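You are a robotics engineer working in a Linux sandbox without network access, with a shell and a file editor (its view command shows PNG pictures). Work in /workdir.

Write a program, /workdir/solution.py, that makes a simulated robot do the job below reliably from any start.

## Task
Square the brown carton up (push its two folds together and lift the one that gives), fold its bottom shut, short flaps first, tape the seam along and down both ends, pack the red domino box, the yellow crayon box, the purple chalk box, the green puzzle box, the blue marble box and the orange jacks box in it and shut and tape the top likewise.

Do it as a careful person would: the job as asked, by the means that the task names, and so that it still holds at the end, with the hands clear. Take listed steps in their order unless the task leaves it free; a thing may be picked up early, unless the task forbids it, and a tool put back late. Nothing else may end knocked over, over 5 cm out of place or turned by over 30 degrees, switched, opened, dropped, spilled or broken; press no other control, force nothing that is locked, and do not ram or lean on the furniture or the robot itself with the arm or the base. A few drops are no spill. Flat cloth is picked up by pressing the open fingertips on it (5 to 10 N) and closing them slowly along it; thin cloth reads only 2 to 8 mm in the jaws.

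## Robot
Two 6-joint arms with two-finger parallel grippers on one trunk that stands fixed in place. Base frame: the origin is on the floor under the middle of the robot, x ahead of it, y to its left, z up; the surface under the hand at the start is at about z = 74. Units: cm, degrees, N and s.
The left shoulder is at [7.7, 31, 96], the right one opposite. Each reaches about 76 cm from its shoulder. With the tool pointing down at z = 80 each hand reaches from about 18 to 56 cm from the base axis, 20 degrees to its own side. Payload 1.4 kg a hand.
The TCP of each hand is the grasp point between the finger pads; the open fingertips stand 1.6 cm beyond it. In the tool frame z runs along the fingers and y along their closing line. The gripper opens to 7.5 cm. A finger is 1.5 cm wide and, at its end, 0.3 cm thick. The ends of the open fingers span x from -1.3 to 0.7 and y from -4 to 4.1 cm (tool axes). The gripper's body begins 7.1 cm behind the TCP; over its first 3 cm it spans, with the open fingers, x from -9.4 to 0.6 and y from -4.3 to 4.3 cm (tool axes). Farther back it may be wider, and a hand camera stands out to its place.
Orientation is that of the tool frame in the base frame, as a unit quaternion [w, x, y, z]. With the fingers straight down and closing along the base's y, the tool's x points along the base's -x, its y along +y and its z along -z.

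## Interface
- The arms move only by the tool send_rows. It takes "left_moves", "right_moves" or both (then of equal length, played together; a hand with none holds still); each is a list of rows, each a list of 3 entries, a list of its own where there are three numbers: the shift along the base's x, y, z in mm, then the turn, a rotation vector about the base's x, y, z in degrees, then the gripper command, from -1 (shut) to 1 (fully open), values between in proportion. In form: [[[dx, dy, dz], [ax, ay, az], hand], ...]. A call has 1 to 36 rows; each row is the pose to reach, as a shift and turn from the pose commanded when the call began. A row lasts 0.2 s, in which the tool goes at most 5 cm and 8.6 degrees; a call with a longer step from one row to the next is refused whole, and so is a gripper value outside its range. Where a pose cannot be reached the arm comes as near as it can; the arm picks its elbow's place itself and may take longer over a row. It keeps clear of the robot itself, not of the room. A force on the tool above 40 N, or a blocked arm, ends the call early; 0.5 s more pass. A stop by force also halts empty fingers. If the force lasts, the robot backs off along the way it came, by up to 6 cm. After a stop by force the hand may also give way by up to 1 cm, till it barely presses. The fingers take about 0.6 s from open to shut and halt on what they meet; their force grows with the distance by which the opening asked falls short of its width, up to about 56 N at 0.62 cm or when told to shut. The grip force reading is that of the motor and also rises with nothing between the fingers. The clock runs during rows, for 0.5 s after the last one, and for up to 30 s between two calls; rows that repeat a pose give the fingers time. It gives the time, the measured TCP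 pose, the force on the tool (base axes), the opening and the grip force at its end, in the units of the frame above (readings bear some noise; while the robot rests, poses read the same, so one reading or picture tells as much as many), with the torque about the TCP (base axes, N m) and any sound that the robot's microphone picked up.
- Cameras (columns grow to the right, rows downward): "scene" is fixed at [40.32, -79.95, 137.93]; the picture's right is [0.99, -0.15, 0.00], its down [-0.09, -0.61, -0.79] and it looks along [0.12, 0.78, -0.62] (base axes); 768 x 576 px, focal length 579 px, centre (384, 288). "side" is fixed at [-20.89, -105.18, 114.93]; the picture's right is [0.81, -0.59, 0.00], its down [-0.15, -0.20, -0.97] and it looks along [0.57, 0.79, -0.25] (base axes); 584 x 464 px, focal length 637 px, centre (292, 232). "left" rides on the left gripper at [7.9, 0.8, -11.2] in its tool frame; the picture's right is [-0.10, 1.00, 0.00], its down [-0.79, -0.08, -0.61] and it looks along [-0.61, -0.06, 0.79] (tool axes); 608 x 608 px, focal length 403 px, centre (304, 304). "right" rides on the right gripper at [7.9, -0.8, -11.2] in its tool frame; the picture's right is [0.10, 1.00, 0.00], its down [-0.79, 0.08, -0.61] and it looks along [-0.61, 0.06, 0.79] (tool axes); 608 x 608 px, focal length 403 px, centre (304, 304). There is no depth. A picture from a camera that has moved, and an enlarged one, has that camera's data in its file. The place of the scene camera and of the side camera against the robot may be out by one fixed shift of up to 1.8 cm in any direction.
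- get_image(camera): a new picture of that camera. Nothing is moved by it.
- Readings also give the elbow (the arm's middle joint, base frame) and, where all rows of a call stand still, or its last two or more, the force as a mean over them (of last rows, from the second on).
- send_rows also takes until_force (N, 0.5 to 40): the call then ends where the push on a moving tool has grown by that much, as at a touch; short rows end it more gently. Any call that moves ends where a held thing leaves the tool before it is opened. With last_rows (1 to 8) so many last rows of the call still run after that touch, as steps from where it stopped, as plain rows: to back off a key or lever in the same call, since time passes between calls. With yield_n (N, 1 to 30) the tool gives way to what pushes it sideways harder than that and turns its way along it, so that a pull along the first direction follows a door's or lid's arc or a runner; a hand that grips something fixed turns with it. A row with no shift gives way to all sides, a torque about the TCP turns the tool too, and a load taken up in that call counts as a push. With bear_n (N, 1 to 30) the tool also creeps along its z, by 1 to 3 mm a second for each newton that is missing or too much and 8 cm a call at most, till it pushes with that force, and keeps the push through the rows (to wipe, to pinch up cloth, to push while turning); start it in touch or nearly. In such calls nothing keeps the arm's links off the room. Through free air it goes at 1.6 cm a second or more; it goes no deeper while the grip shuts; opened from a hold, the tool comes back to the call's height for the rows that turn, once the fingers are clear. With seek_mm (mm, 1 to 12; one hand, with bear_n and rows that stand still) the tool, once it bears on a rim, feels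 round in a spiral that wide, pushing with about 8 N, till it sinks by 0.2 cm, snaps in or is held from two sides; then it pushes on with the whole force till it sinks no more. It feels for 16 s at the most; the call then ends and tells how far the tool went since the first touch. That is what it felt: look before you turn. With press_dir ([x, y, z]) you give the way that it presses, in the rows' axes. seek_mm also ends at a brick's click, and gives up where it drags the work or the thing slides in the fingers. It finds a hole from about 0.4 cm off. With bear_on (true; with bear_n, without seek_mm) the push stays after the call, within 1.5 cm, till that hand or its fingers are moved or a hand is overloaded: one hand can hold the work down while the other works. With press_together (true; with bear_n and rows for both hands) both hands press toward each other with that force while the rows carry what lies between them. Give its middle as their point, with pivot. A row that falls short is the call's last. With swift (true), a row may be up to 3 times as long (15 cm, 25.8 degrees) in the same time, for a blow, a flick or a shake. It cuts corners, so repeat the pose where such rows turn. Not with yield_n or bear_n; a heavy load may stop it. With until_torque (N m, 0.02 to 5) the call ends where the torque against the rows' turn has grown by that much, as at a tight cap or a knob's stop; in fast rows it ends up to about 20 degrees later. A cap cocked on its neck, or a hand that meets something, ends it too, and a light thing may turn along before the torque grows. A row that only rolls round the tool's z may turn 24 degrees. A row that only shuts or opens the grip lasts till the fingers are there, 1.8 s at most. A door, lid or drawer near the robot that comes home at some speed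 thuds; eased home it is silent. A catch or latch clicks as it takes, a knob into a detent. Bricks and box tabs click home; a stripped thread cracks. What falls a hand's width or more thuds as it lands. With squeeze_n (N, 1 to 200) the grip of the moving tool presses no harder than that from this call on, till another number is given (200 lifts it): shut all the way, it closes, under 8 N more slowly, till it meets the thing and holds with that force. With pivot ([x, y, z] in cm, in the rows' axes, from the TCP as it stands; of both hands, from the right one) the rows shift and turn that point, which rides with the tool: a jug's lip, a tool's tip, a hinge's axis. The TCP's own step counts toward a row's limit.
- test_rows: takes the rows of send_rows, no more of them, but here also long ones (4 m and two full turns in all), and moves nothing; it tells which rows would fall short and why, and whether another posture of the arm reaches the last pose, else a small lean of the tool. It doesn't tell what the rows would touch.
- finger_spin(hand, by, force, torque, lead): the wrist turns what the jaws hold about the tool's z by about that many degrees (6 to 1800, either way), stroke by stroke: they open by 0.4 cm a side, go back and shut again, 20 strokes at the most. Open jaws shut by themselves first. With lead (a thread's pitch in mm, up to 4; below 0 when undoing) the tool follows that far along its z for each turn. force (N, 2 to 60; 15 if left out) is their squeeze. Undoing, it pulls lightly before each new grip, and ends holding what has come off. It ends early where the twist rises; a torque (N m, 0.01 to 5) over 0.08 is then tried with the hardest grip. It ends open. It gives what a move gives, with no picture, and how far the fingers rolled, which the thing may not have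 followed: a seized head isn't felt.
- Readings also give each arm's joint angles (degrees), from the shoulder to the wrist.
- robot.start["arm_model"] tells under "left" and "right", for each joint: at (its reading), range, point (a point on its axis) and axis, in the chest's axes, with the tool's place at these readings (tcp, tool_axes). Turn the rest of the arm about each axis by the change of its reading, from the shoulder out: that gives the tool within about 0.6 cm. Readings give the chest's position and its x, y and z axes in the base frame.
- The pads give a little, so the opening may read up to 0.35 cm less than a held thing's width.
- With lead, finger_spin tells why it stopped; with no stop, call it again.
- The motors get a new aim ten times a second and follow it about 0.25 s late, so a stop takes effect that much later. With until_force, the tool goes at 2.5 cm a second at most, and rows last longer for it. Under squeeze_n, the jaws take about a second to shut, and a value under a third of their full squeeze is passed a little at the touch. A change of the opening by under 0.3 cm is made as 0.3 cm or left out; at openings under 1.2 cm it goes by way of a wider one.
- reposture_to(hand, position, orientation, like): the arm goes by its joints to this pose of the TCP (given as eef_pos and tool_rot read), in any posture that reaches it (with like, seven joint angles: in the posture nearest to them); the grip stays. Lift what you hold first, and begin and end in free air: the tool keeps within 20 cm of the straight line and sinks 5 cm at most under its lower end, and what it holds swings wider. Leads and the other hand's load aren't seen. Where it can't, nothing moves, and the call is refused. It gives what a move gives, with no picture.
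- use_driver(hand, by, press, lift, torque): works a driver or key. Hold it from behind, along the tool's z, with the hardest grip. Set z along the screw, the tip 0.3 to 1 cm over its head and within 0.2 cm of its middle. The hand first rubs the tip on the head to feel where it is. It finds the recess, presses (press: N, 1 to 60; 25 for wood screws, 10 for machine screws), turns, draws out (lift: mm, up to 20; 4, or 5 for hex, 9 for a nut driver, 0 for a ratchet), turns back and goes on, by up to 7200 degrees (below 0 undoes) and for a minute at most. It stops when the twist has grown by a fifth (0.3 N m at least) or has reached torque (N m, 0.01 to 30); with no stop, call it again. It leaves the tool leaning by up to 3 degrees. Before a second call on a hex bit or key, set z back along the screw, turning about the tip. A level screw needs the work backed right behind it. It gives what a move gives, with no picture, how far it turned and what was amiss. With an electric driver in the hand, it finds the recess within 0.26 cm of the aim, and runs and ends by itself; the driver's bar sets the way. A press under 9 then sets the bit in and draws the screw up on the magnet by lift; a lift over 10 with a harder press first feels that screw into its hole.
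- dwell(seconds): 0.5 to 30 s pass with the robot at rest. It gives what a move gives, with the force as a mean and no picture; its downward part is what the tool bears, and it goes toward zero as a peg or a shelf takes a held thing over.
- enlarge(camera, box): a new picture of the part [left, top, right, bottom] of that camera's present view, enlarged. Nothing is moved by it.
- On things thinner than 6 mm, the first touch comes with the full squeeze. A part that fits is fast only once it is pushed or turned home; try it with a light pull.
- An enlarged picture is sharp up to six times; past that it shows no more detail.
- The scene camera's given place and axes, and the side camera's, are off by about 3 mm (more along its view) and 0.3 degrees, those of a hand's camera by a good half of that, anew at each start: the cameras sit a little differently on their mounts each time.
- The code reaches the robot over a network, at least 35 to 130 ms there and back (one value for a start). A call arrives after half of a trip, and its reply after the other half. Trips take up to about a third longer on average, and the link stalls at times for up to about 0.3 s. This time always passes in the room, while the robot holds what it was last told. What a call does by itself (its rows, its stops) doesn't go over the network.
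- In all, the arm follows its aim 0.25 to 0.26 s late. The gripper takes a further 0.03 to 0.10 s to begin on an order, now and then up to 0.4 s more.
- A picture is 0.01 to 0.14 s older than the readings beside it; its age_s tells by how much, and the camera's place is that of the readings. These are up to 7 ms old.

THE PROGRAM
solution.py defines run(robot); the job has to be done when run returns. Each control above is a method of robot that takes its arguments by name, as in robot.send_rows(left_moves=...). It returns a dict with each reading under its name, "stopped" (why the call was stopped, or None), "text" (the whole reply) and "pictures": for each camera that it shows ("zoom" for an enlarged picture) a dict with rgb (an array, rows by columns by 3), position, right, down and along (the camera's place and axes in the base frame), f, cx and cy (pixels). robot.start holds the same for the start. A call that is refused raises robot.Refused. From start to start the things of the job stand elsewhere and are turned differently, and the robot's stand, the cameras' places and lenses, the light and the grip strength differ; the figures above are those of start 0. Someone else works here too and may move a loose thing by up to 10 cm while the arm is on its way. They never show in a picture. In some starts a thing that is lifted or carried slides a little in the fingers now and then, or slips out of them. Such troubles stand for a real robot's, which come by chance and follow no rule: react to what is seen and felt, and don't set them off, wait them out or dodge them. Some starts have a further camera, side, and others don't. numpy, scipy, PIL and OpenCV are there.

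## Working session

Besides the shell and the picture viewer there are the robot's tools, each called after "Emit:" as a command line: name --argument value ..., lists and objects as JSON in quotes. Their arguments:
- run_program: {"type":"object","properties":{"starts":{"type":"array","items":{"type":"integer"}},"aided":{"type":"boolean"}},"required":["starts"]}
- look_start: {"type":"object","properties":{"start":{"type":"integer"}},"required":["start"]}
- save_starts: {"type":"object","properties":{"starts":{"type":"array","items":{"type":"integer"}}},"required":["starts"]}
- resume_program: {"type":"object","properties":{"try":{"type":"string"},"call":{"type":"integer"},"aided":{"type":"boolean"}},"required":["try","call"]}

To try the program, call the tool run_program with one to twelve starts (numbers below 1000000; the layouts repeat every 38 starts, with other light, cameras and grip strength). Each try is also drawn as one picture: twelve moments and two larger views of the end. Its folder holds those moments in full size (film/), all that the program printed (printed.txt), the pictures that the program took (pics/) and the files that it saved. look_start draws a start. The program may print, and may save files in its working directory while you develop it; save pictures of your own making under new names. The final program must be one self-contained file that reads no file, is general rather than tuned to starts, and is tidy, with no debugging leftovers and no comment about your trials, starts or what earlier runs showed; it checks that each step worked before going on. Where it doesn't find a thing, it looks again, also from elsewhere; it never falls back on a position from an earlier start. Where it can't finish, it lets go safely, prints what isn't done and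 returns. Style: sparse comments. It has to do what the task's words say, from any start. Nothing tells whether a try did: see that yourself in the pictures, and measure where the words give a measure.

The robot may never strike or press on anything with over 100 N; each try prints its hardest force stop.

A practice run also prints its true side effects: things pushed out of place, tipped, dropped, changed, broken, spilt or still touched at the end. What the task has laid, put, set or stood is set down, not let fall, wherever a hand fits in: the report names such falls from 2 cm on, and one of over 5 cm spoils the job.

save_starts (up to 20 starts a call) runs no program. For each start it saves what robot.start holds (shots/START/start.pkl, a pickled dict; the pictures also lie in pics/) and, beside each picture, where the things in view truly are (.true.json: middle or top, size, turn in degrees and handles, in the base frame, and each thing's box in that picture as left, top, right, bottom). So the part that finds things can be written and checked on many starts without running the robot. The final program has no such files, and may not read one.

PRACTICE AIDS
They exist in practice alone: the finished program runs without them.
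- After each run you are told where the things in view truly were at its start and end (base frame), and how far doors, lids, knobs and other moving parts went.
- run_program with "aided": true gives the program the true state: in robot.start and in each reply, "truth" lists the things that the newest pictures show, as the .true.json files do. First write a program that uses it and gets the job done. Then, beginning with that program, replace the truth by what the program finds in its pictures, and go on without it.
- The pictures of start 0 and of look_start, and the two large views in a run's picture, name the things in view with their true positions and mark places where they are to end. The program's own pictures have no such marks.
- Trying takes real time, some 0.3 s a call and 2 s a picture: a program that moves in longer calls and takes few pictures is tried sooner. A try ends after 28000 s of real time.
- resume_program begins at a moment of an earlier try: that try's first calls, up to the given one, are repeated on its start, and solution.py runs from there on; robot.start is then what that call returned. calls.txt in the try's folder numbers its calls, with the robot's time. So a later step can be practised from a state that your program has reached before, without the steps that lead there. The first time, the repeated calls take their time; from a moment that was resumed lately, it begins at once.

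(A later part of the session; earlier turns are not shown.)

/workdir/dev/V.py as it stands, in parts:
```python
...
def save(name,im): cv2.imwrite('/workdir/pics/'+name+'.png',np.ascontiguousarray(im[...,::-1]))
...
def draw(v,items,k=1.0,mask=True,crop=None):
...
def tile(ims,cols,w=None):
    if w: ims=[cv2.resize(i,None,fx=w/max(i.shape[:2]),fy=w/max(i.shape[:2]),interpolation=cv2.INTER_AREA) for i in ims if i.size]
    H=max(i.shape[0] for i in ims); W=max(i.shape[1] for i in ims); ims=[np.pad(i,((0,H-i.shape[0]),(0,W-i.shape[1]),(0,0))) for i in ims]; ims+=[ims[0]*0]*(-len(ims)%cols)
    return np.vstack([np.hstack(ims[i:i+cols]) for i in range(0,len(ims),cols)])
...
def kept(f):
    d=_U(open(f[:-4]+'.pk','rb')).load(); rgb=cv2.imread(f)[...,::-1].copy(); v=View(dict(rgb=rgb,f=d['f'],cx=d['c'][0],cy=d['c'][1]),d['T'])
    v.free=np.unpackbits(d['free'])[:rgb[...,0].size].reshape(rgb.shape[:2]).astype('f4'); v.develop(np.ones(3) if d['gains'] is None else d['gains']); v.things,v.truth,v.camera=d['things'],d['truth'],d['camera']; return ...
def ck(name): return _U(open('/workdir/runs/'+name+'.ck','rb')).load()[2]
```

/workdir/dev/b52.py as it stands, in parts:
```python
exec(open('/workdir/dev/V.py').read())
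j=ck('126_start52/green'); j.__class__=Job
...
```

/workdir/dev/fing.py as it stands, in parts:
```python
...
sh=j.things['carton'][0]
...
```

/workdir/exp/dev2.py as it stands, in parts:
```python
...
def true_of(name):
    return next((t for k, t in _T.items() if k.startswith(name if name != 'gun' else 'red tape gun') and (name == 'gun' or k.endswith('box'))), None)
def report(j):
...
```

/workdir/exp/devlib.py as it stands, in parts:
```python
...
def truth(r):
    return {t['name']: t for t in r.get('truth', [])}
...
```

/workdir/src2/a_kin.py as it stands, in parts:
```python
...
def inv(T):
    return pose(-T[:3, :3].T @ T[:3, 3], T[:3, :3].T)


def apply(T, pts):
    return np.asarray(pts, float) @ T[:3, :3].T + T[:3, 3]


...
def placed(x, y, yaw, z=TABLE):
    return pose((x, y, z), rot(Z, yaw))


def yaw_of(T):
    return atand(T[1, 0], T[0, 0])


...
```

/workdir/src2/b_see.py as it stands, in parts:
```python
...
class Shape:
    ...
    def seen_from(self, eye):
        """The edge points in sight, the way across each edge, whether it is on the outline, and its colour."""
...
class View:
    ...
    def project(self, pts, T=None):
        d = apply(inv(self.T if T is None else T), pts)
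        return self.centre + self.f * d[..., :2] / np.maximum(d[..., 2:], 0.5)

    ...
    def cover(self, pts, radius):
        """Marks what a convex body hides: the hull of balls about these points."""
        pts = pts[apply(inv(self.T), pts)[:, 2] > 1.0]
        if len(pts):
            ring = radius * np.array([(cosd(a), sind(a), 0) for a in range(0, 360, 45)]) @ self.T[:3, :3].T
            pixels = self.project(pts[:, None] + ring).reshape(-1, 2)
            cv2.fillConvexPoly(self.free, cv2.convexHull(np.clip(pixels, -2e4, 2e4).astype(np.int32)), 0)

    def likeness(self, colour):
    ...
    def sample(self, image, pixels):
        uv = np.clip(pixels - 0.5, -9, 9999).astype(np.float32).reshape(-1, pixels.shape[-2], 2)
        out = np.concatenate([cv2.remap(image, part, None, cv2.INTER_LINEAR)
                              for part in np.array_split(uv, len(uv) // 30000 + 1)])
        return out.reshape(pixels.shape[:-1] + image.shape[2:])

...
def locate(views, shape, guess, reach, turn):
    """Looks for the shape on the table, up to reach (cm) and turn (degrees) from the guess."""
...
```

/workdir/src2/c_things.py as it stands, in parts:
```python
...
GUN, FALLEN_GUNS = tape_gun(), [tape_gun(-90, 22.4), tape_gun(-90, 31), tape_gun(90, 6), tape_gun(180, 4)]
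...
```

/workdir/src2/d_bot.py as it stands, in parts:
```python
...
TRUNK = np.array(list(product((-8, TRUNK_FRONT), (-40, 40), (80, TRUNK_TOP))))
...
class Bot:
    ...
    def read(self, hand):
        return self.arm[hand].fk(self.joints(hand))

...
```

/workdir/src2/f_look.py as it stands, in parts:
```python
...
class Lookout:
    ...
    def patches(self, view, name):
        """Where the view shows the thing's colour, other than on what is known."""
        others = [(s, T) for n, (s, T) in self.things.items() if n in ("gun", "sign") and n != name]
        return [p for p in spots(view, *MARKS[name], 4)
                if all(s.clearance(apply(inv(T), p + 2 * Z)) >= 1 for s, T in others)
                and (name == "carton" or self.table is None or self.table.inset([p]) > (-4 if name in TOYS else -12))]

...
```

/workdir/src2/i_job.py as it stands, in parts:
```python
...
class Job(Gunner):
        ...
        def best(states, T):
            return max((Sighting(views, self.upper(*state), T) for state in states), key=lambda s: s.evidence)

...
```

View /workdir/runs/130_start61/film.png

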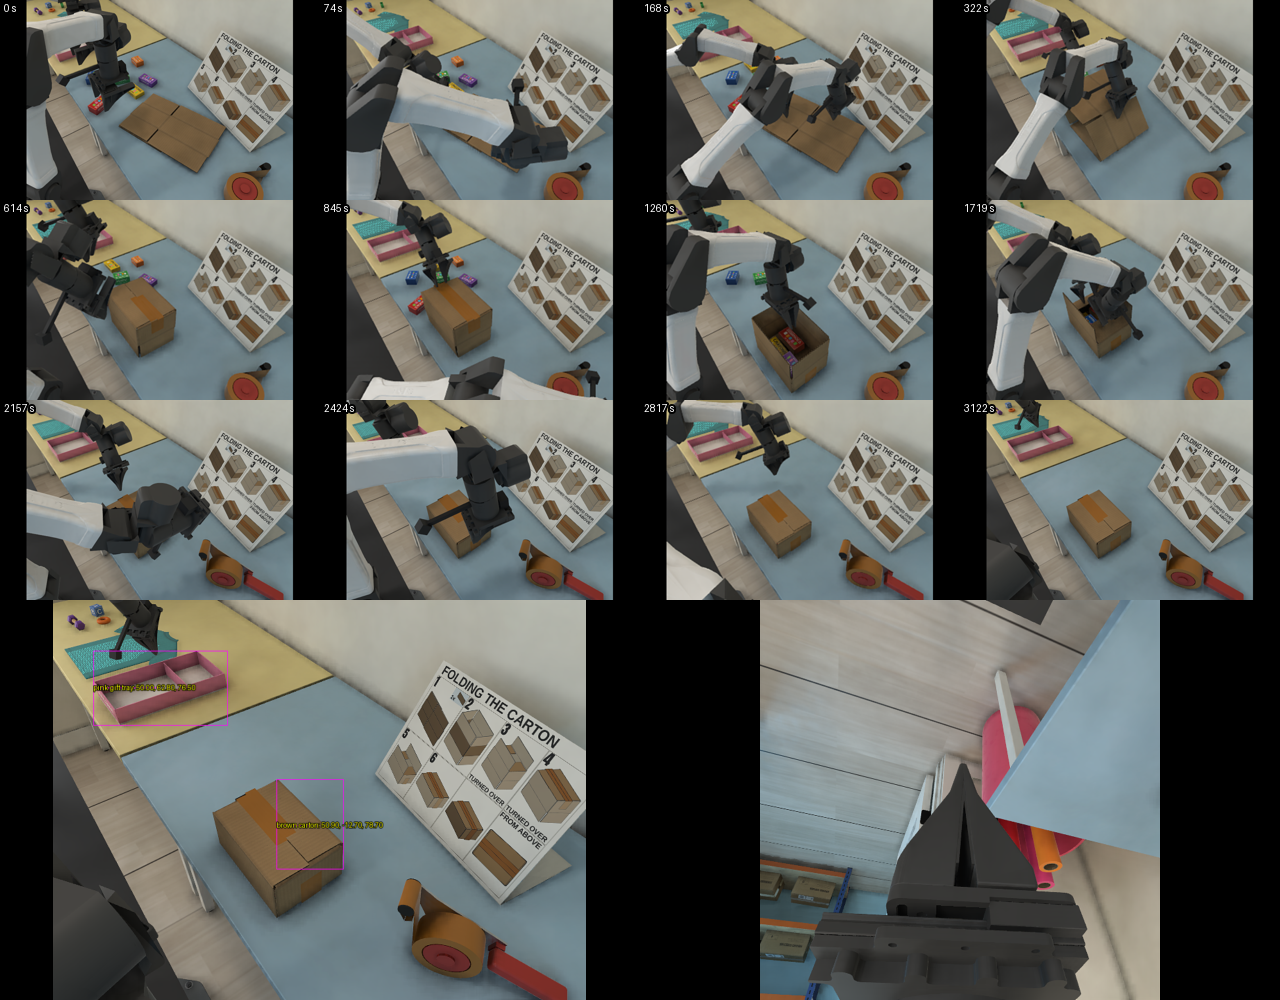

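```bash
cd /workdir; cat src2/h_gun.py; awk '/CHECKPOINT turned2/{f=1} f' runs/130_start61/log.txt | cut -c1-200 | head -12; awk '$1>1396 && $1<1450' runs/130_start61/trace.txt | cut -c1-170 | head -40
```

```text
# ---------------------------------------------------------------- the tape gun

TAPING_GRIP = pose(HANDLE, aim(leaning(X, 15), X))


def handle_grips():
    """Grips from above for carrying the gun, the steadiest first."""
    for flip, lean, along in product((1, -1), (15, 28, 40, 50, 0, -15, -30, -42), (-9.5, -11.5, -14, -16.5)):
        corner = vec(0.7 if lean * flip >= 0 else -1.3, 0, 1.6)
        grip = reaching((along, HANDLE[1], 0.7), aim(leaning(X, lean), -flip * X), corner)
        if GUN.parts[0].outside(apply(grip, outline(2.2))).min() > 0.3 and grip[0, 3] > -17:
            yield grip


CARRYING_GRIPS = sorted(handle_grips(), key=lambda grip: grip[0, 3] < -16)


class Gunner(Handler):
    """Moves the tape gun, and lays tape with it."""

    def gun_grips(self, T, least=0.0, among=CARRYING_GRIPS):
        return [grip for grip in among if self.ease("right", T @ grip, 5.5, ["gun"]) >= least]

    def move_gun(self, places):
        """Carries the gun to the first of these places that one grip serves, or else to where it is easier to take."""
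        now = self.where("gun")
        grips = {least: self.gun_grips(now, least) for least in (0.5, 0)}
        if not grips[0]:
            return self.draw_near("gun")

        def first(places):
            return next(((grip, T) for T in places for least in grips
                         for grip in self.gun_grips(T, least, grips[least])), None)

        def halfway():
            found = self.free_places("gun", (38, 44, 50), (-48, -54, -60), range(-60, 61, 20))
            found.sort(key=lambda p: abs(yaw_of(p[1]) + 25) / 10 - min(p[0], 4))
            return (T for room, T in found if room > 1.5 and gap(T, now)[1] > 15)

        choice = first(places) or first(halfway())
        expect(choice, "there is no place within reach for the tape gun")
        self.take("right", "gun", self.as_planned("gun", choice[0], 5.5), 200, 2.2, GUN_WEIGHT)
        self.put("right", choice[1], 5.5)
        self.see_gun()

    def tip_gun_over(self):
        """Pushes the gun, which stands on an edge, over onto its plate."""
        bot, (shape, T) = self.bot, self.things["gun"]
        way = -(T @ shape.frame)[:3, 2]
        path = self.poking("right", [apply(T @ shape.frame, 7.8 * Z) + 3.4 * Z], [])
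        expect(path, "the fallen tape gun is out of reach")
        bot.shut("right")
        bot.make_way("right", path[0])
        bot.travel("right", shifted(path[0], 5 * Z - 2 * way))
        bot.move(right=path[0], step=1.5)
        bot.move(right=shifted(path[0], 8.5 * way), step=0.7)
        bot.move(right=shifted(path[0], 4 * way + 7 * Z))
        self.things["gun"] = GUN, shifted(T, 8 * way)
        self.find("gun")

    def turn_gun_up(self):
        """Takes the gun, which lies hub down, by its handle and stands it on the rim of its roll."""
        (shape, now), edge = self.things["gun"], tape_gun(-100, 5)
        grips = [shape.frame @ turned(G, rot(X, 180), (0, HANDLE[1], 2.9)) for G in CARRYING_GRIPS]
        grips = [G for G in grips if self.ease("right", now @ G, 5.5, ["gun"]) >= 0]
        places = self.free_places("gun", np.arange(32, 66, 4), np.arange(-72, -30, 4), range(0, 360, 20), shape=edge)
        places.sort(key=lambda p: np.linalg.norm(p[1][:2, 3] - (45, -55)) - 3 * min(p[0], 7))
        ends = [T @ edge.frame @ inv(shape.frame) for room, T in places if room > 3]
        grip, end = next(((G, T) for least in (0.5, 0) for T in ends for G in grips[:4]
                          if self.ease("right", T @ G, 7.5, ["gun"]) >= least), (None, None))
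        if grip is None:
            return self.draw_near("gun")
        self.take("right", "gun", self.as_planned("gun", grip, 5.5), 200, 2.2, GUN_WEIGHT)
        self.put("right", end, 7.5, away=Z - 7 * (end @ grip)[:3, 2])
        self.find("gun")

    def right_gun(self):
        for _ in range(6):
            if self.things["gun"][0] is GUN:
                return
            self.turn_gun_up() if self.things["gun"][0].roll == 180 else self.tip_gun_over()
        raise Failure("the tape gun does not come to lie on its plate")

    def see_gun(self):
        seen = locate([self.bot.view("right")], GUN, self.where("gun"), 3, 15)
        if seen.sure:
            self.things["gun"] = GUN, seen.T
        else:
            self.find("gun")

    def gun_ready(self, T, least=0.0):
        return self.ease("right", T @ TAPING_GRIP, 5.5, ["gun"]) >= least and not self.in_the_way(GUN, T)

    def stage_gun(self):
        """Lays the gun out of the way, turned so that the wrist can take it for taping."""
        for _ in range(6):
            self.right_gun()
            now = self.where("gun")
            if self.gun_ready(now):
                return
            yaws = 10, 22, 35, -110, -125
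            places = self.free_places("gun", np.arange(32, 66, 3), np.arange(-76, -44, 3), yaws, self.zones)
            near = self.gun_home if gap(now, self.gun_home)[0] > 12 else now
            places.sort(key=lambda p: gap(p[1], near)[0] + gap(p[1], near)[1] / 8 - 3 * min(p[0], 4))
            self.move_gun(T for least in (0.9, 0.3) for room, T in places if room > 1.5 and self.gun_ready(T, least))
        raise Failure("the tape gun cannot be laid ready")

    def return_gun(self):
        if self.gun_home is None:
            return
        for _ in range(6):
            self.right_gun()
            off = gap(*(T @ pose((-4, -1, 0)) for T in (self.where("gun"), self.gun_home)))
            if off[0] < 2 and off[1] < 10:
                return
            self.move_gun([self.gun_home])
        raise Failure("the tape gun is not back in its place")

    def pick_gun(self):
        def plan():
            if self.things["gun"][0] is not GUN or not self.gun_ready(self.where("gun")):
                raise Moved("the tape gun has moved")
            return TAPING_GRIP, 5.5, np.eye(4)

        self.take("right", "gun", plan, 200, 2.2, GUN_WEIGHT)
        self.sit_gun(self.bot.arm["right"].grip)

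    def rest_gun(self):
        self.put("right", *self.held["right"][2:])
        self.see_gun()

    def sit_gun(self, grip):
        self.bot.arm["right"].carry(GUN, grip, GUN_WEIGHT, apply(inv(grip), ROLLER))

    def see_gun_held(self):
        """Sees how the gun, held upright, sits between the pads."""
        bot, arm = self.bot, self.bot.arm["right"]
        views = [bot.view("right")]
        tool = bot.read("right")
        guess = tool @ inv(arm.grip)
        views.append(bot.view("scene", guess[:3, 3], 20))

        def slip(T, x):
            return nudged(tool, x) @ inv(tool) @ T

        def fit(x, z, turn):
            start = slip(guess, vec(x, 0, z, 0, turn, 0))
            return Sighting(views, GUN, start, (1.2, 0.8, 0.5, 0.3, 0.2), slip, (0.5, 0.15, 0.5, 1.5, 5, 1.5))

        seen = max((fit(*x) for x in product((0, -1.2, 1.2), (0, -0.8, 0.8), (0, -7, 7, -16, 16))),
                   key=lambda s: s.share + min(s.count, 80) / 200 - 0.01 * gap(s.T, guess)[1])
        expect(seen.share > 0.5 and seen.count > 25, "the tape gun is not to be seen in the hand")
        self.sit_gun(inv(seen.T) @ tool)

    def strip(self, B, force, midway):
        """Rolls tape up the right end wall and along the seam to past its middle. B lies amid the upper hinges."""
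        bot, arm, u = self.bot, self.bot.arm["right"], B[:3, 0]
        wall, top, aside = LONG + BOARD + 0.9, 1.3, 0.0

        def roller_at(x, z, tilt):
            down, axle = leaning(-u, tilt), np.cross(u, Z)
            R = np.column_stack([down, np.cross(axle, down), axle])
            return reaching(apply(B, (x, aside, z)), R, ROLLER) @ arm.grip

        def go(x, z, tilt=12, push=(0, 0), step=0.6, rows=2, steer=0.6):
            nonlocal aside
            pushes = {"right": push[0] * u + push[1] * Z, "left": bot.arm["left"].push[2] * Z - 0.6 * push[0] * u}
            bot.move(right=roller_at(x, z, tilt), push=pushes, step=step, turn=4, rows=rows)
            at = apply(inv(B), bot.tip("right"))
            aside = np.clip(aside - steer * at[1], -2, 2)
            return at

        def up_the_wall():
            go(wall + 2.5, -6.2, step=1.5, steer=0)
            bot.settle("right")
            bot.heard = ""
            edge, ahead = go(wall, -6.2, push=(-1, 0))[0], 0.0
            for z, share in ((-6.4, 0.6), (-6.4, 1), (-4.6, 1), (-3, 1), (-1.6, 1), (-0.5, 0.9), (top - 0.9, 0.7)):
                at = go(np.clip(edge, wall - 2, wall + 2), z - ahead, push=(-share * force, share * (z < 0)))
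                if at[2] > 0:
                    break
                edge, ahead = at[0], np.clip(ahead + 0.7 * (at[2] - z) * (z > -6), -1, 2)
                expect(abs(edge - wall) < 2.5, "the roller is not on the carton's wall")
            return edge

        bot.travel("right", roller_at(wall + 6, -5, 12), step=2.5)
        self.see_gun_held()
        for shift in (0, 1.5, -3):
            B, aside = B @ pose(shift * Y), 0.0
            edge = up_the_wall()
            if "rip" in bot.heard:
                go(edge - 0.2, top + 1.1, push=(-0.5, 0))
                go(edge - 2.1, top + 0.9)
                at = go(edge - 2.1, top, push=(-1, -force - 1), rows=5)
                for x, tilt in ((8.5, 15), (6.5, 15), (4.5, 15), (2, 22), (0, 25), (-2, 25)):
                    expect(at[2] > -1.5, "the roller is not on the carton")
                    if x == 2:
                        midway()
                    rips = bot.heard.count("rip")
                    at = go(x, np.clip(at[2], top - 1, top + 1), tilt, push=(-1.5, -force - 3))
                    force = min(force + (bot.heard.count("rip") == rips), 8)
                go(at[0], at[2], 30, steer=0, rows=4)
                go(at[0], at[2] + 4, 35, steer=0, step=1)
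                go(8, 10, 30, step=2, steer=0)
                break
            go(edge, -1, steer=0)
            go(edge + 2.5, -1, steer=0, step=1)
        go(19, 7, 20, step=2, steer=0)
        self.see_gun_held()

    def tape_seen(self, B, views):
        """How far tape runs from the top's right edge: down the end wall, and along the seam."""
        runs = []
        for way, normal, length in ((-Z, X, 7), (-X, Z, 21.5)):
            steps = np.arange(0.8, length, 0.5)
            line = apply(B, (LONG + BOARD) * X + steps[:, None, None] * way + np.outer((-4.5, -1.1, 1.1, 4.5), Y))
            taped = np.zeros(len(steps), bool)
            for view in views:
                if unit(apply(inv(B), view.T[:3, 3]) - LONG * X) @ normal > 0.15:
                    pixels = view.project(line)
                    tint = np.log(view.sample(view.rgb, pixels) + 0.01) @ (1, 0, -1)
                    card = np.where(view.sample(view.free, pixels[:, ::3]) > 0.99, tint[:, ::3], 9).min(1)
                    middle = np.where(view.sample(view.free, pixels[:, 1:3]) > 0.99, tint[:, 1:3], 0).max(1)
                    taped |= (middle > card + 0.2) & (card > 0.1)
            bare = ~(taped[:-1] | taped[1:])
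            runs.append(steps[np.append(bare, True).argmax()])
        return runs
CHECKPOINT turned2 call 1396 t 2103.1 real 2147
  !! STOP tape_half:2397>strip:1851 stopped in row 30 (right hand): the held thing left the tool; the commanded pose is now the measured one
  !! FAIL strip:1851>travel:933 stopped in row 30 (right hand): the held thing left the tool; the commanded pose is now the measured
  !! FAIL find:1401>search:1187 the gun is not to be found
  !! FAIL let_go:1431>find_fallen:2486 the gun is not to be found
  see g:2859>recover:2606 (43.2,-13.0,-89)->(43.2,-12.8,-89) r90 w90 n784 sh0.67 sc0.30 v3 | [50.9, -12.7, 78.7] yaw -90.0 tilt 90 wall 87.4 bbf=90 btf=90 ftf=90 lbf=90 ltf=90 rtf=90
  !! FAIL find:1401>search:1187 the gun is not to be found
  see g:2859>recover:2606 (43.2,-12.7,-90)->(43.3,-12.7,-90) r90 w90 n781 sh0.66 sc0.30 v3 | [50.9, -12.7, 78.7] yaw -90.0 tilt 90 wall 87.4 bbf=90 btf=90 ftf=90 lbf=90 ltf=90 rbf=90 rtf=90
  !! FAIL find:1401>search:1187 the gun is not to be found
  see g:2859>recover:2606 (43.3,-12.6,-90)->(43.2,-12.7,-90) r90 w90 n783 sh0.66 sc0.30 v3 | [50.9, -12.7, 78.7] yaw -90.0 tilt 90 wall 87.4 bbf=90 btf=90 ftf=90 lbf=90 ltf=90 rbf=90 rtf=90
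  !! FAIL find:1401>search:1187 the gun is not to be found
ABORT Failure('the gun is not to be found') [('main', 2888), ('_persisting', 2865), ('persist', 2632), ('g', 2859), ('tape_on', 2431), ('stage_gun', 1770), ('move_gun', 1707), ('take', 1341), ('find',
1397 take:1331>jaws:864 r [ 28.1 -19.8  97.9] e[-0.1  0.1 -0.1] r0 w5.47
1398 take:1333>travel:933 r [ 48.4 -63.6  83. ] e[-0.2 -0.5  0.3] r0 w5.47
1399 take:1334>settle:838 r [ 48.3 -62.6  81.5] e[-0.4  0.6 -1.2] r2 w5.47
1402 pick_gun:1790>take:1347 r [ 49.2 -62.2  78.3] e[-0.   0.5 -0.4] r1 w5.47
1403 take:1348>settle:838 r [ 49.2 -62.5  78.4] e[-0.   0.1 -0.3] r1 w5.47
1404 take:1348>settle:838 r [ 49.4 -62.7  78.8] e[ 0.2 -0.1  0.1] r1 w5.47
1405 take:1348>settle:838 r [ 49.3 -62.6  78.8] e[ 0.1 -0.   0.1] r0 w5.47
1406 pick_gun:1790>take:1349 r [ 49.5 -62.3  75.1] e[-0.   0.1  0.3] r0 w5.47
1407 take:1350>settle:838 r [ 49.6 -62.3  74.7] e[ 0.  0. -0.] r0 w5.47
1408 take:1352>jaws:864 r [ 49.6 -62.3  74.7] e[ 0.  0. -0.] r0 w2.18
1409 pick_gun:1790>take:1357 r [ 49.3 -61.8  76.7] e[-0.3  0.6 -1.6] r2 w2.18
1410 hold_down:2365>jaws:864 l [36.3  1.6 98. ] e[ 0.  -0.2  0. ] r1 w6.46
1411 approach:1533>travel:933 l [42.8 -5.  90.9] e[-0.2  0.  -0. ] r0 w6.46
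1415 hold_down:2367>settle:838 l [43.2 -5.3 91.1] e[ 0.2 -0.2  0.2] r1 w6.46
1416 hold_down:2367>settle:838 l [43.1 -5.2 91. ] e[ 0.  -0.2  0.1] r0 w6.46
1417 tape_half:2393>hold_down:2368 l [41.6 -4.2 84.3] e[-1.5  0.9 -1.9] r4 w6.46 p[-0. -0. -4.]
1418 tape_half:2393>hold_down:2374 l [42.4 -4.  83.3] e[-0.6  1.  -0.6] r2 w3.58 p[ -0.  -0. -18.]
1419 strip:1851>travel:933 r [ 46.5 -31.6  86.3] e[0. 0. 0.] r0 w0.0 heard: rip, snap
1420 let_go:1424>jaws:864 l [42.5 -4.2 83.8] e[ 0.  -0.   0.1] r0 w3.58
1421 recover:2596>let_go:1427 l [42.5 -4.2 83.8] e[0. 0. 0.] r0 w3.58
1422 let_go:1416>jaws:864 r [ 46.5 -31.6  86.3] e[-0.  0.  0.] r0 w0.0
1423 let_go:1424>jaws:864 r [ 47.8 -39.3 104.1] e[-0. -0. -0.] r0 w0.0
1424 recover:2596>let_go:1427 r [ 47.8 -39.3 104.2] e[0.  0.  0.1] r0 w0.0
1425 let_go:1429>back_off:856 l [42.2 -2.5 87.8] e[-0.3  0.1 -1.2] r1 w3.58
1426 shut:869>jaws:864 l [42.3 -2.6 88.1] e[-0.2 -0.  -0.9] r1 w0.0 r [ 47.8 -39.3 104.2] e[0. 0. 0.] r0 w0.0
1430 glance:1133>travel:933 r [ 41.5 -38.4  91.6] e[-0.   0.1 -0. ] r0 w0.0
1433 glance:1133>travel:933 r [ 43.  -44.4  96.9] e[ 0.1  0.1 -0.4] r1 w0.0
1436 glance:1133>travel:933 r [ 55.  -22.9 100. ] e[-0.3  0.3  0. ] r0 w0.0
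1439 glance:1133>travel:933 r [ 34.3 -34.   91.2] e[-0.  -0.1 -0.4] r1 w0.0
1442 glance:1133>travel:933 r [ 33.5 -18.   97.2] e[-0.2 -0.3 -0.1] r0 w0.0
1445 glance:1133>travel:933 r [ 49.8 -34.3  88.8] e[-0.2 -0.3 -0.1] r1 w0.0
1448 glance:1133>travel:933 r [ 49.2 -44.9  97.6] e[ 0.1 -0.5  0.3] r1 w0.0
```

```bash
cd /workdir; cat > dev/g61.py <<'EOF'
exec(open('/workdir/dev/V.py').read())
j=ck('130_start61/turned2'); j.__class__=Job
fs=sorted(glob.glob('runs/130_start61/s*_search_*.png')); n0=[i for i,f in enumerate(fs) if int(f.split('/')[-1][1:4])>=ck.n][0] if 0 else None
fs=[f for f in fs if 'green' not in kept(f).things and 'orange' not in kept(f).things][:9]; ims=[]
for f in fs:
    v=kept(f); j.things.update(v.things); v.cover(TRUNK,.5); best=[]
    t=next((t for k,t in v.truth.items() if k.startswith('red tape gun')),None)
    for p, shape, yaw in product(j.patches(v,'gun'), [GUN,*FALLEN_GUNS], range(0,360,90)):
        s=locate([v],shape,placed(*p[:2],yaw),2+8/3+2*(shape in FALLEN_GUNS),45); best.append(s)
    best.sort(key=lambda s:-s.merit)
    print(f[-22:],[p[:2].round() for p in j.patches(v,'gun')],t and (t['centre'],t['yaw'],t['tilt']),[(([GUN,*FALLEN_GUNS]).index(s.shape),s.T[:2,3].round(),round(yaw_of(s.T)),s.count,round(s.share,2),round(s.score,2),round(s.shown,2)) for s in best[:1]])
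    ims.append(draw(v,[(s.shape,s.T) for s in best[:1]],1))
save('a',tile(ims,3,w=520))
EOF
python3 dev/g61.py 2>&1 | sed 's/np.float[0-9]*//g;s/array//g'
```

```text
/s001_search_scene.png [([66., 22.])] None [(3, ([60., 12.]), -123, 229, (0.43), (-0.44), (1.0))]
/s243_search_scene.png [([ 56., -45.]), ([ 76., -40.])] None [(1, ([ 53., -48.]), 122, 229, (0.63), (0.19), (0.96))]
/s244_search_scene.png [([ 56., -45.]), ([ 76., -40.])] None [(1, ([ 53., -48.]), 122, 229, (0.64), (0.21), (0.96))]
/s245_search_right.png [([ 58., -50.]), ([ 85., -19.])] None [(2, ([ 92., -20.]), 142, 22, (0.82), (0.29), (0.13))]
/s246_search_right.png [([ 59., -48.]), ([ 78., -42.]), ([ 84., -30.]), ([ 85., -20.])] None [(2, ([ 78., -15.]), 15, 1, (1.0), (0.0), (0.0))]
/s247_search_right.png [([ 77., -43.]), ([ 84., -21.])] None [(1, ([ 70., -49.]), 134, 29, (0.76), (0.0), (0.11))]
/s248_search_right.png [([ 60., -52.]), ([ 48., -11.])] None [(1, ([ 53., -48.]), 122, 128, (0.91), (0.17), (0.7))]
/s249_search_right.png [([48., -2.]), ([ 84., -32.]), ([ 86., -20.])] None [(1, ([ 82., -40.]), 169, 47, (0.68), (0.18), (0.24))]
/s250_search_right.png [([ 64., -50.]), ([ 54., -46.]), ([ 89., -17.]), ([ 78., -46.])] None [(2, ([ 85., -47.]), 161, 26, (0.96), (0.18), (0.17))]
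```

View /workdir/pics/a.png

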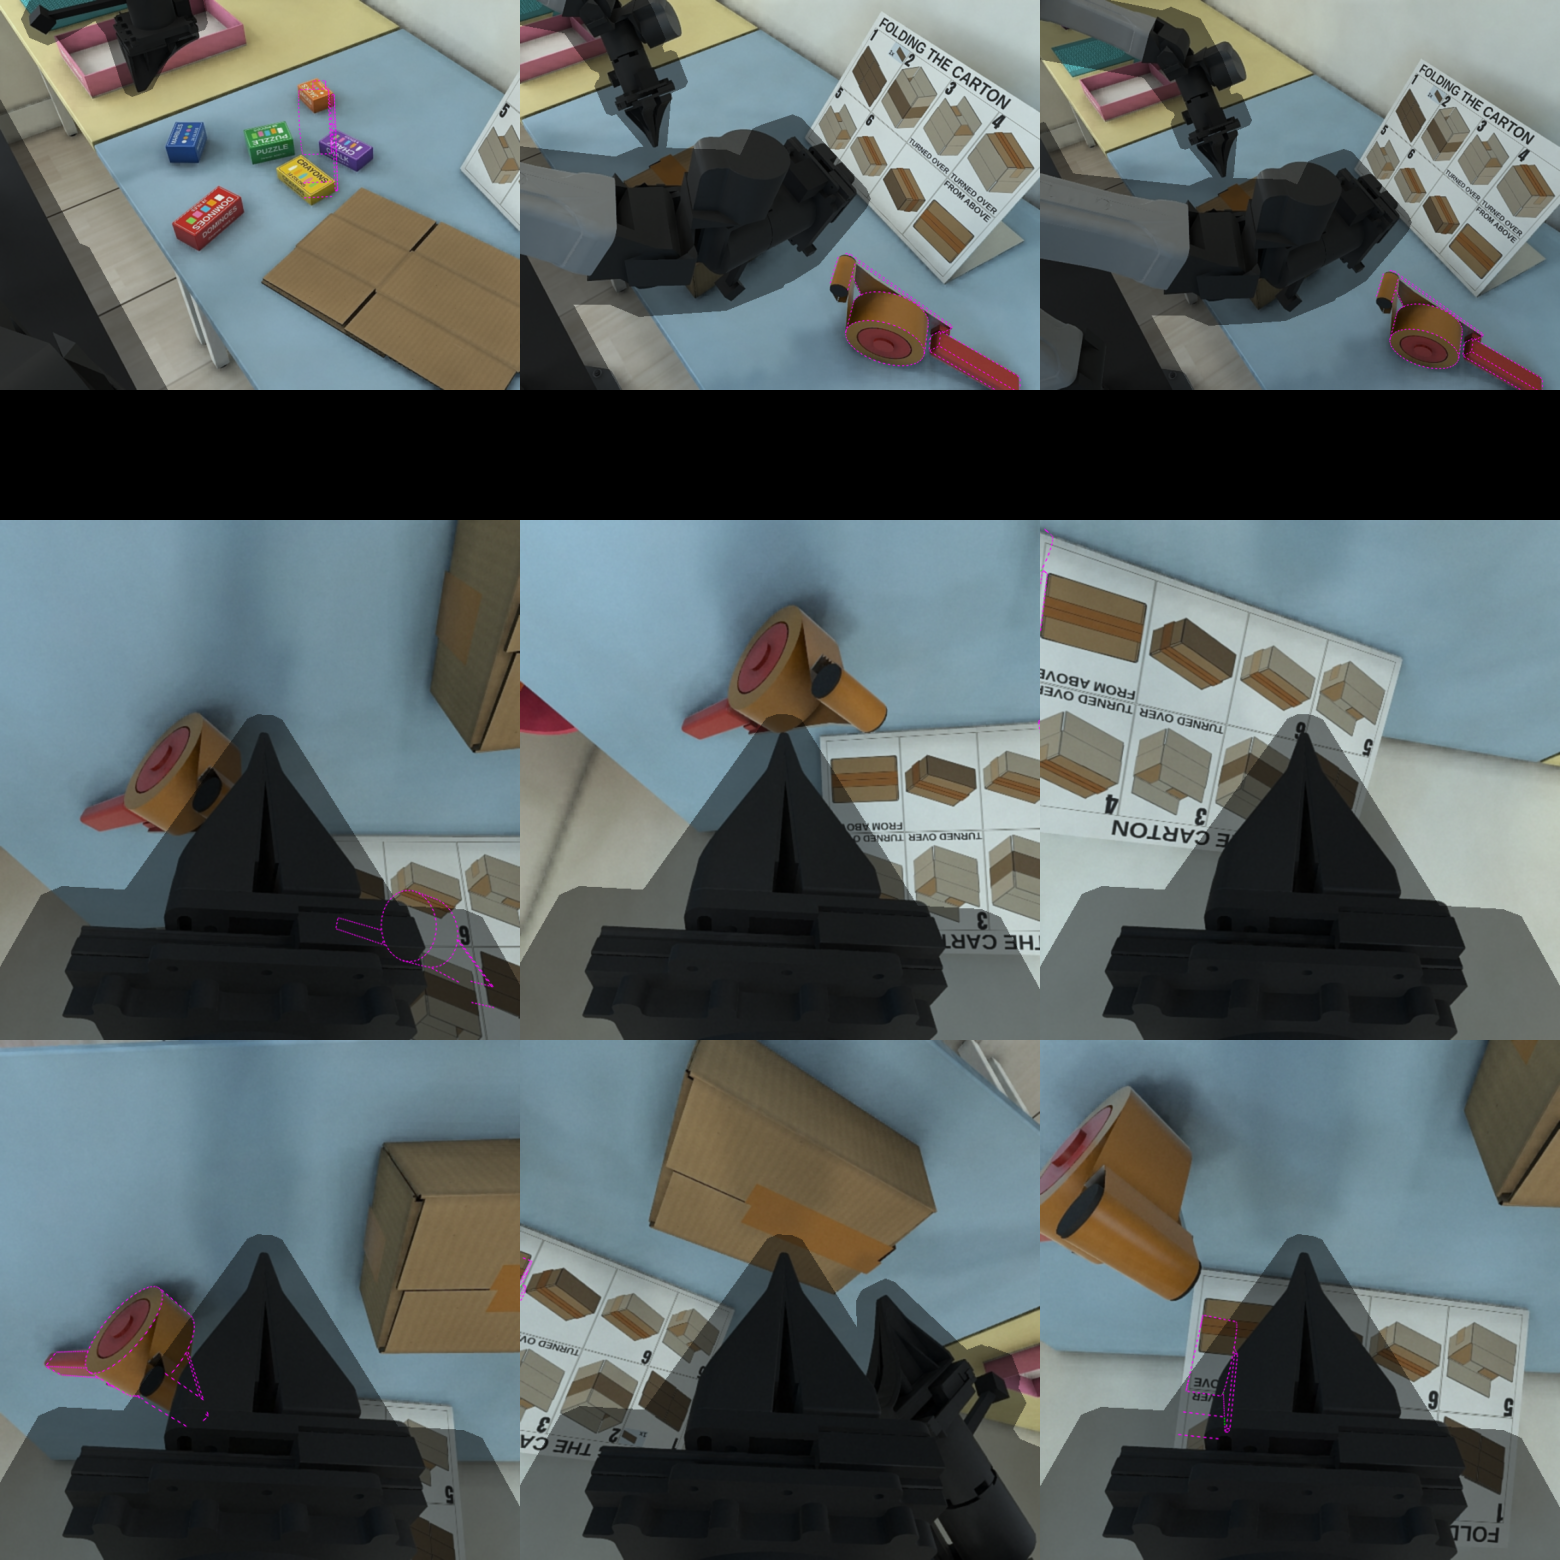

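```bash
cd /workdir; sed -n 1,95p src2/b_see.py; sed -n '/    def edges/,/^def /p' src2/b_see.py
```

```text
# ---------------------------------------------------------------- models and pictures

# hue and its half range in degrees, least and most saturation
COLOURS = {"card": (37, 10, 0.25, 0.57), "table": (201, 14, 0.12, 0.38), "red": (1, 11, 0.38, 1.1),
           "yellow": (51, 9, 0.54, 1.1), "purple": (264, 24, 0.3, 1.1), "green": (133, 28, 0.3, 1.1),
           "blue": (217, 12, 0.45, 1.1), "orange": (24, 8, 0.47, 1.1), "tape": (33, 8, 0.52, 1.1),
           "white": (0, 999, -1, 0.13)}
SHADED_CARD = (53, 16, 0.14, 0.4, 0.48)
CELLS = np.stack(np.meshgrid(np.arange(10, 95, 0.5), np.arange(-95, 75, 0.5), [TABLE], indexing="ij"), -1)[:, :, 0]


class Prism:
    """An upright convex prism in the frame T."""

    def __init__(self, outline, low, high, colour, T=np.eye(4)):
        flat, n = np.asarray(outline, float), len(outline)
        side = np.roll(flat, -1, 0) - flat
        normals = np.vstack([np.column_stack([side[:, 1], -side[:, 0], np.zeros(n)]), -Z, Z])
        self.normals = normals / np.linalg.norm(normals, axis=1, keepdims=True) @ T[:3, :3].T
        self.corners = apply(T, np.vstack([np.column_stack([flat, np.full(n, z)]) for z in (low, high)]))
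        self.limits = (self.corners @ self.normals.T).max(0)
        self.colour = colour
        self.edges = [e for i in range(n) for e in
                      ((i, (i + 1) % n, i, n), (n + i, n + (i + 1) % n, i, n + 1), (i, n + i, i, (i - 1) % n))]

    def outside(self, pts):
        return (pts @ self.normals.T - self.limits).max(-1)

    def hides(self, pts, eye):
        room, rate = self.limits - 0.02 - pts @ self.normals.T, (eye - pts) @ self.normals.T
        t = room / np.where(np.abs(rate) < 1e-9, 1e-9, rate)
        return np.where(rate < 0, t, 0).max(1, initial=0) < np.where(rate >= 0, t, 1).min(1, initial=1)


def block(xs, ys, zs, colour, T=np.eye(4)):
    (a, b), (c, d) = sorted(xs), sorted(ys)
    return Prism([(a, c), (b, c), (b, d), (a, d)], *sorted(zs), colour, T)


def disc(centre, radius, zs, colour, T):
    return Prism([(centre[0] + radius * cosd(a), centre[1] + radius * sind(a)) for a in range(0, 360, 15)],
                 *zs, colour, T)


class Shape:
    """A thing made of prisms, with points strewn along its edges."""

    def __init__(self, parts, spacing):
        self.parts, rows, colours = parts, [], []
        for part in parts:
            for i, j, f, g in part.edges:
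                a, b = part.corners[i], part.corners[j]
                n = int(np.linalg.norm(b - a) / spacing + 0.5)
                rows += [(a + (b - a) * (k + 0.5) / n, unit(b - a), part.normals[f], part.normals[g])
                         for k in range(n)]
                colours += [part.colour] * n
        rows = np.array(rows)
        p, n1, n2 = rows[:, 0], rows[:, 2], rows[:, 3]
        buried = [np.min([part.outside(p + 0.07 * d) for part in parts], 0) < 0 for d in (n1 - n2, n2 - n1)]
        keep = ~(buried[0] | buried[1])
        self.rows, self.colours = rows[keep], np.array(colours)[keep]
        self.corners = np.vstack([part.corners for part in parts])

    def hides(self, pts, eye):
        return np.any([part.hides(pts, eye) for part in self.parts], 0)

    def seen_from(self, eye):
        """The edge points in sight, the way across each edge, whether it is on the outline, and its colour."""
        p, along, n1, n2 = self.rows.transpose(1, 0, 2)
        a, b = ((eye - p) * n1).sum(1) > 0, ((eye - p) * n2).sum(1) > 0
        across = np.cross(along, eye - p)
        across /= np.linalg.norm(across, axis=1, keepdims=True) + 1e-9
        across *= np.sign((across * (n1 + n2)).sum(1))[:, None]
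        keep = np.where((n1 * n2).sum(1) > 0.9, a ^ b, a | b)
        keep[keep] = ~self.hides(p[keep], eye)
        p, along, across = p[keep], along[keep], across[keep]
        return p, along, across, ~self.hides(p + 0.12 * across, eye), self.colours[keep]

    def clearance(self, pts):
        return np.min([part.outside(pts) for part in self.parts], 0)


class View:
    """A picture, the pose of its camera, and which of its pixels show nothing of the robot."""

    def __init__(self, picture, T):
        self.T, self.f, self.centre = T, picture["f"], vec(picture["cx"], picture["cy"])
        self.rgb = cv2.GaussianBlur(np.asarray(picture["rgb"], np.float32) / 255, (0, 0), 0.7)
        self.free = np.ones(self.rgb.shape[:2], np.float32)

    def cast(self):
        """The gains that give the table its own colour."""
        pixels = self.project(CELLS[30:120:3, 70:250:3])
    def edges(self, shape, T, reach):
        """Pairs the shape's edge points with the picture's edges, up to reach (cm) away from them."""
        p, along, across, outline, colours = shape.seen_from(apply(inv(T), self.T[:3, 3]))
        at = self.project(apply(T, p))
        way = self.project(apply(T, p + 0.1 * along)) - at
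        way /= np.linalg.norm(way, axis=1, keepdims=True) + 1e-9
        normal = way[:, ::-1] * (1, -1)
        normal *= np.sign(((self.project(apply(T, p + 0.1 * across)) - at) * normal).sum(1))[:, None]
        span = np.maximum(2.0, reach * self.f / np.linalg.norm(apply(T, p) - self.T[:3, 3], axis=1))[:, None]
        half = int(min(span.max(), 40)) + 2
        t = np.arange(-half, half + 1.0)
        line = at[:, None] + t[:, None] * normal[:, None]
        profile = sum(self.sample(self.lab, line + k * way[:, None]) for k in (-2, 0, 2)) / 3
        slope = np.linalg.norm(np.gradient(profile, axis=1), axis=2)
        peak = (slope > np.roll(slope, 1, 1)) & (slope >= np.roll(slope, -1, 1)) & (np.abs(t) <= span)
        merit = np.where(peak, slope / (slope + 3) * np.exp(-1.5 * (t / span) ** 2), 0)
        for colour in set(colours[outline]):
            k = outline & (colours == colour)
            own = self.sample(self.likeness(colour), line[k]) * profile[k, :, 0]
            merit[k] *= np.where(np.roll(own, 2, 1) > np.roll(own, -2, 1) + 1, 1, 0.25)
        i, k = np.arange(len(p)), np.clip(merit.argmax(1), 1, 2 * half - 1)
        a, b, c = slope[i, k - 1], slope[i, k], slope[i, k + 1]
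        found = at + (t[k] + np.clip((a - c) / (2 * (a - 2 * b + c) - 1e-9), -0.5, 0.5))[:, None] * normal
        clear = (self.sample(self.free, at) > 0.99) & (self.sample(self.free, found) > 0.99)
        good = clear & (merit[i, k] > 0) & (b > 1.0)
        return p[good], found[good], normal[good], int(clear.sum())


def robust_fit(residuals, x, scale, prior=None):
```

```bash
cd /workdir; cat > dev/g61b.py <<'EOF'
exec(open('/workdir/dev/V.py').read())
ims=[]
for f in ('s243_search_scene','s246_search_right','s248_search_right'):
    v=kept(f'runs/130_start61/{f}.png'); sh=FALLEN_GUNS[0]; s=locate([v],sh,placed(53,-48,122),1,4); T=s.T
    p,_,across,outline,colours=sh.seen_from(apply(inv(T),v.T[:3,3])); inner,outer=(v.project(apply(T,p+k*.35*across)) for k in (-1,1)); free=v.sample(v.free,inner)>.9
    print(f,s.count,round(s.share,2),round(s.score,2))
    for c in set(colours):
        k=outline&(colours==c)&free
        if k.any(): print('  ',c,k.sum(),'within %.2f'%v.sample(v.likeness(c),inner[k]).mean(),'tape %.2f'%v.sample(v.likeness('tape'),inner[k]).mean(),np.percentile(v.sample(v.hsv,inner[k]),[20,50,80],axis=0).T.round(2).tolist())
    uv=v.project(T[:3,3]+5*Z).astype(int); sl=np.s_[max(uv[1]-130,0):uv[1]+130,max(uv[0]-150,0):uv[0]+200]
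    ims+=[draw(v,[(sh,T)],1)[sl],(np.dstack([v.likeness('red'),v.likeness('tape'),v.likeness('white')])*255).astype('u1')[sl]]
save('a',tile(ims,2,w=500))
EOF
python3 dev/g61b.py | sed 's/000000[0-9]*//g;s/99999[0-9]*//g'
```

```text
s243_search_scene 229 0.63 0.18
   black 14 within 0.07 tape 0.95 [[32.44, 32.76, 32.98], [0.61, 0.61, 0.64], [0.47, 0.51, 0.53]]
   red 68 within 0.99 tape 0.00 [[3.88, 4.38, 356.51], [0.56, 0.64, 0.65], [0.44, 0.52, 0.54]]
   white 64 within 0.16 tape 0.04 [[34.71, 195.25, 197.32], [0.16, 0.24, 0.26], [0.41, 0.59, 0.62]]
   tape 86 within 0.59 tape 0.59 [[32.1, 34.27, 38.29], [0.48, 0.53, 0.66], [0.29, 0.39, 0.46]]
s246_search_right 171 0.83 0.13
   black 14 within 0.00 tape 0.61 [[32.44, 32.6, 32.94], [0.49, 0.53, 0.67], [0.51, 0.53, 0.55]]
   red 65 within 0.94 tape 0.00 [[2.94, 4.41, 352.56], [0.43, 0.54, 0.59], [0.44, 0.51, 0.56]]
   white 25 within 0.12 tape 0.04 [[33.98, 192.41, 198.18], [0.18, 0.27, 0.57], [0.33, 0.55, 0.57]]
   tape 69 within 0.22 tape 0.22 [[32.16, 36.97, 39.11], [0.31, 0.35, 0.54], [0.34, 0.42, 0.44]]
s248_search_right 128 0.91 0.17
   red 57 within 0.68 tape 0.00 [[2.09, 4.01, 351.36], [0.38, 0.41, 0.52], [0.4, 0.49, 0.54]]
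   white 7 within 0.00 tape 0.00 [[32.45, 32.7, 33.29], [0.42, 0.44, 0.45], [0.52, 0.52, 0.52]]
   tape 66 within 0.22 tape 0.22 [[32.79, 36.81, 39.99], [0.29, 0.38, 0.57], [0.31, 0.37, 0.46]]
```

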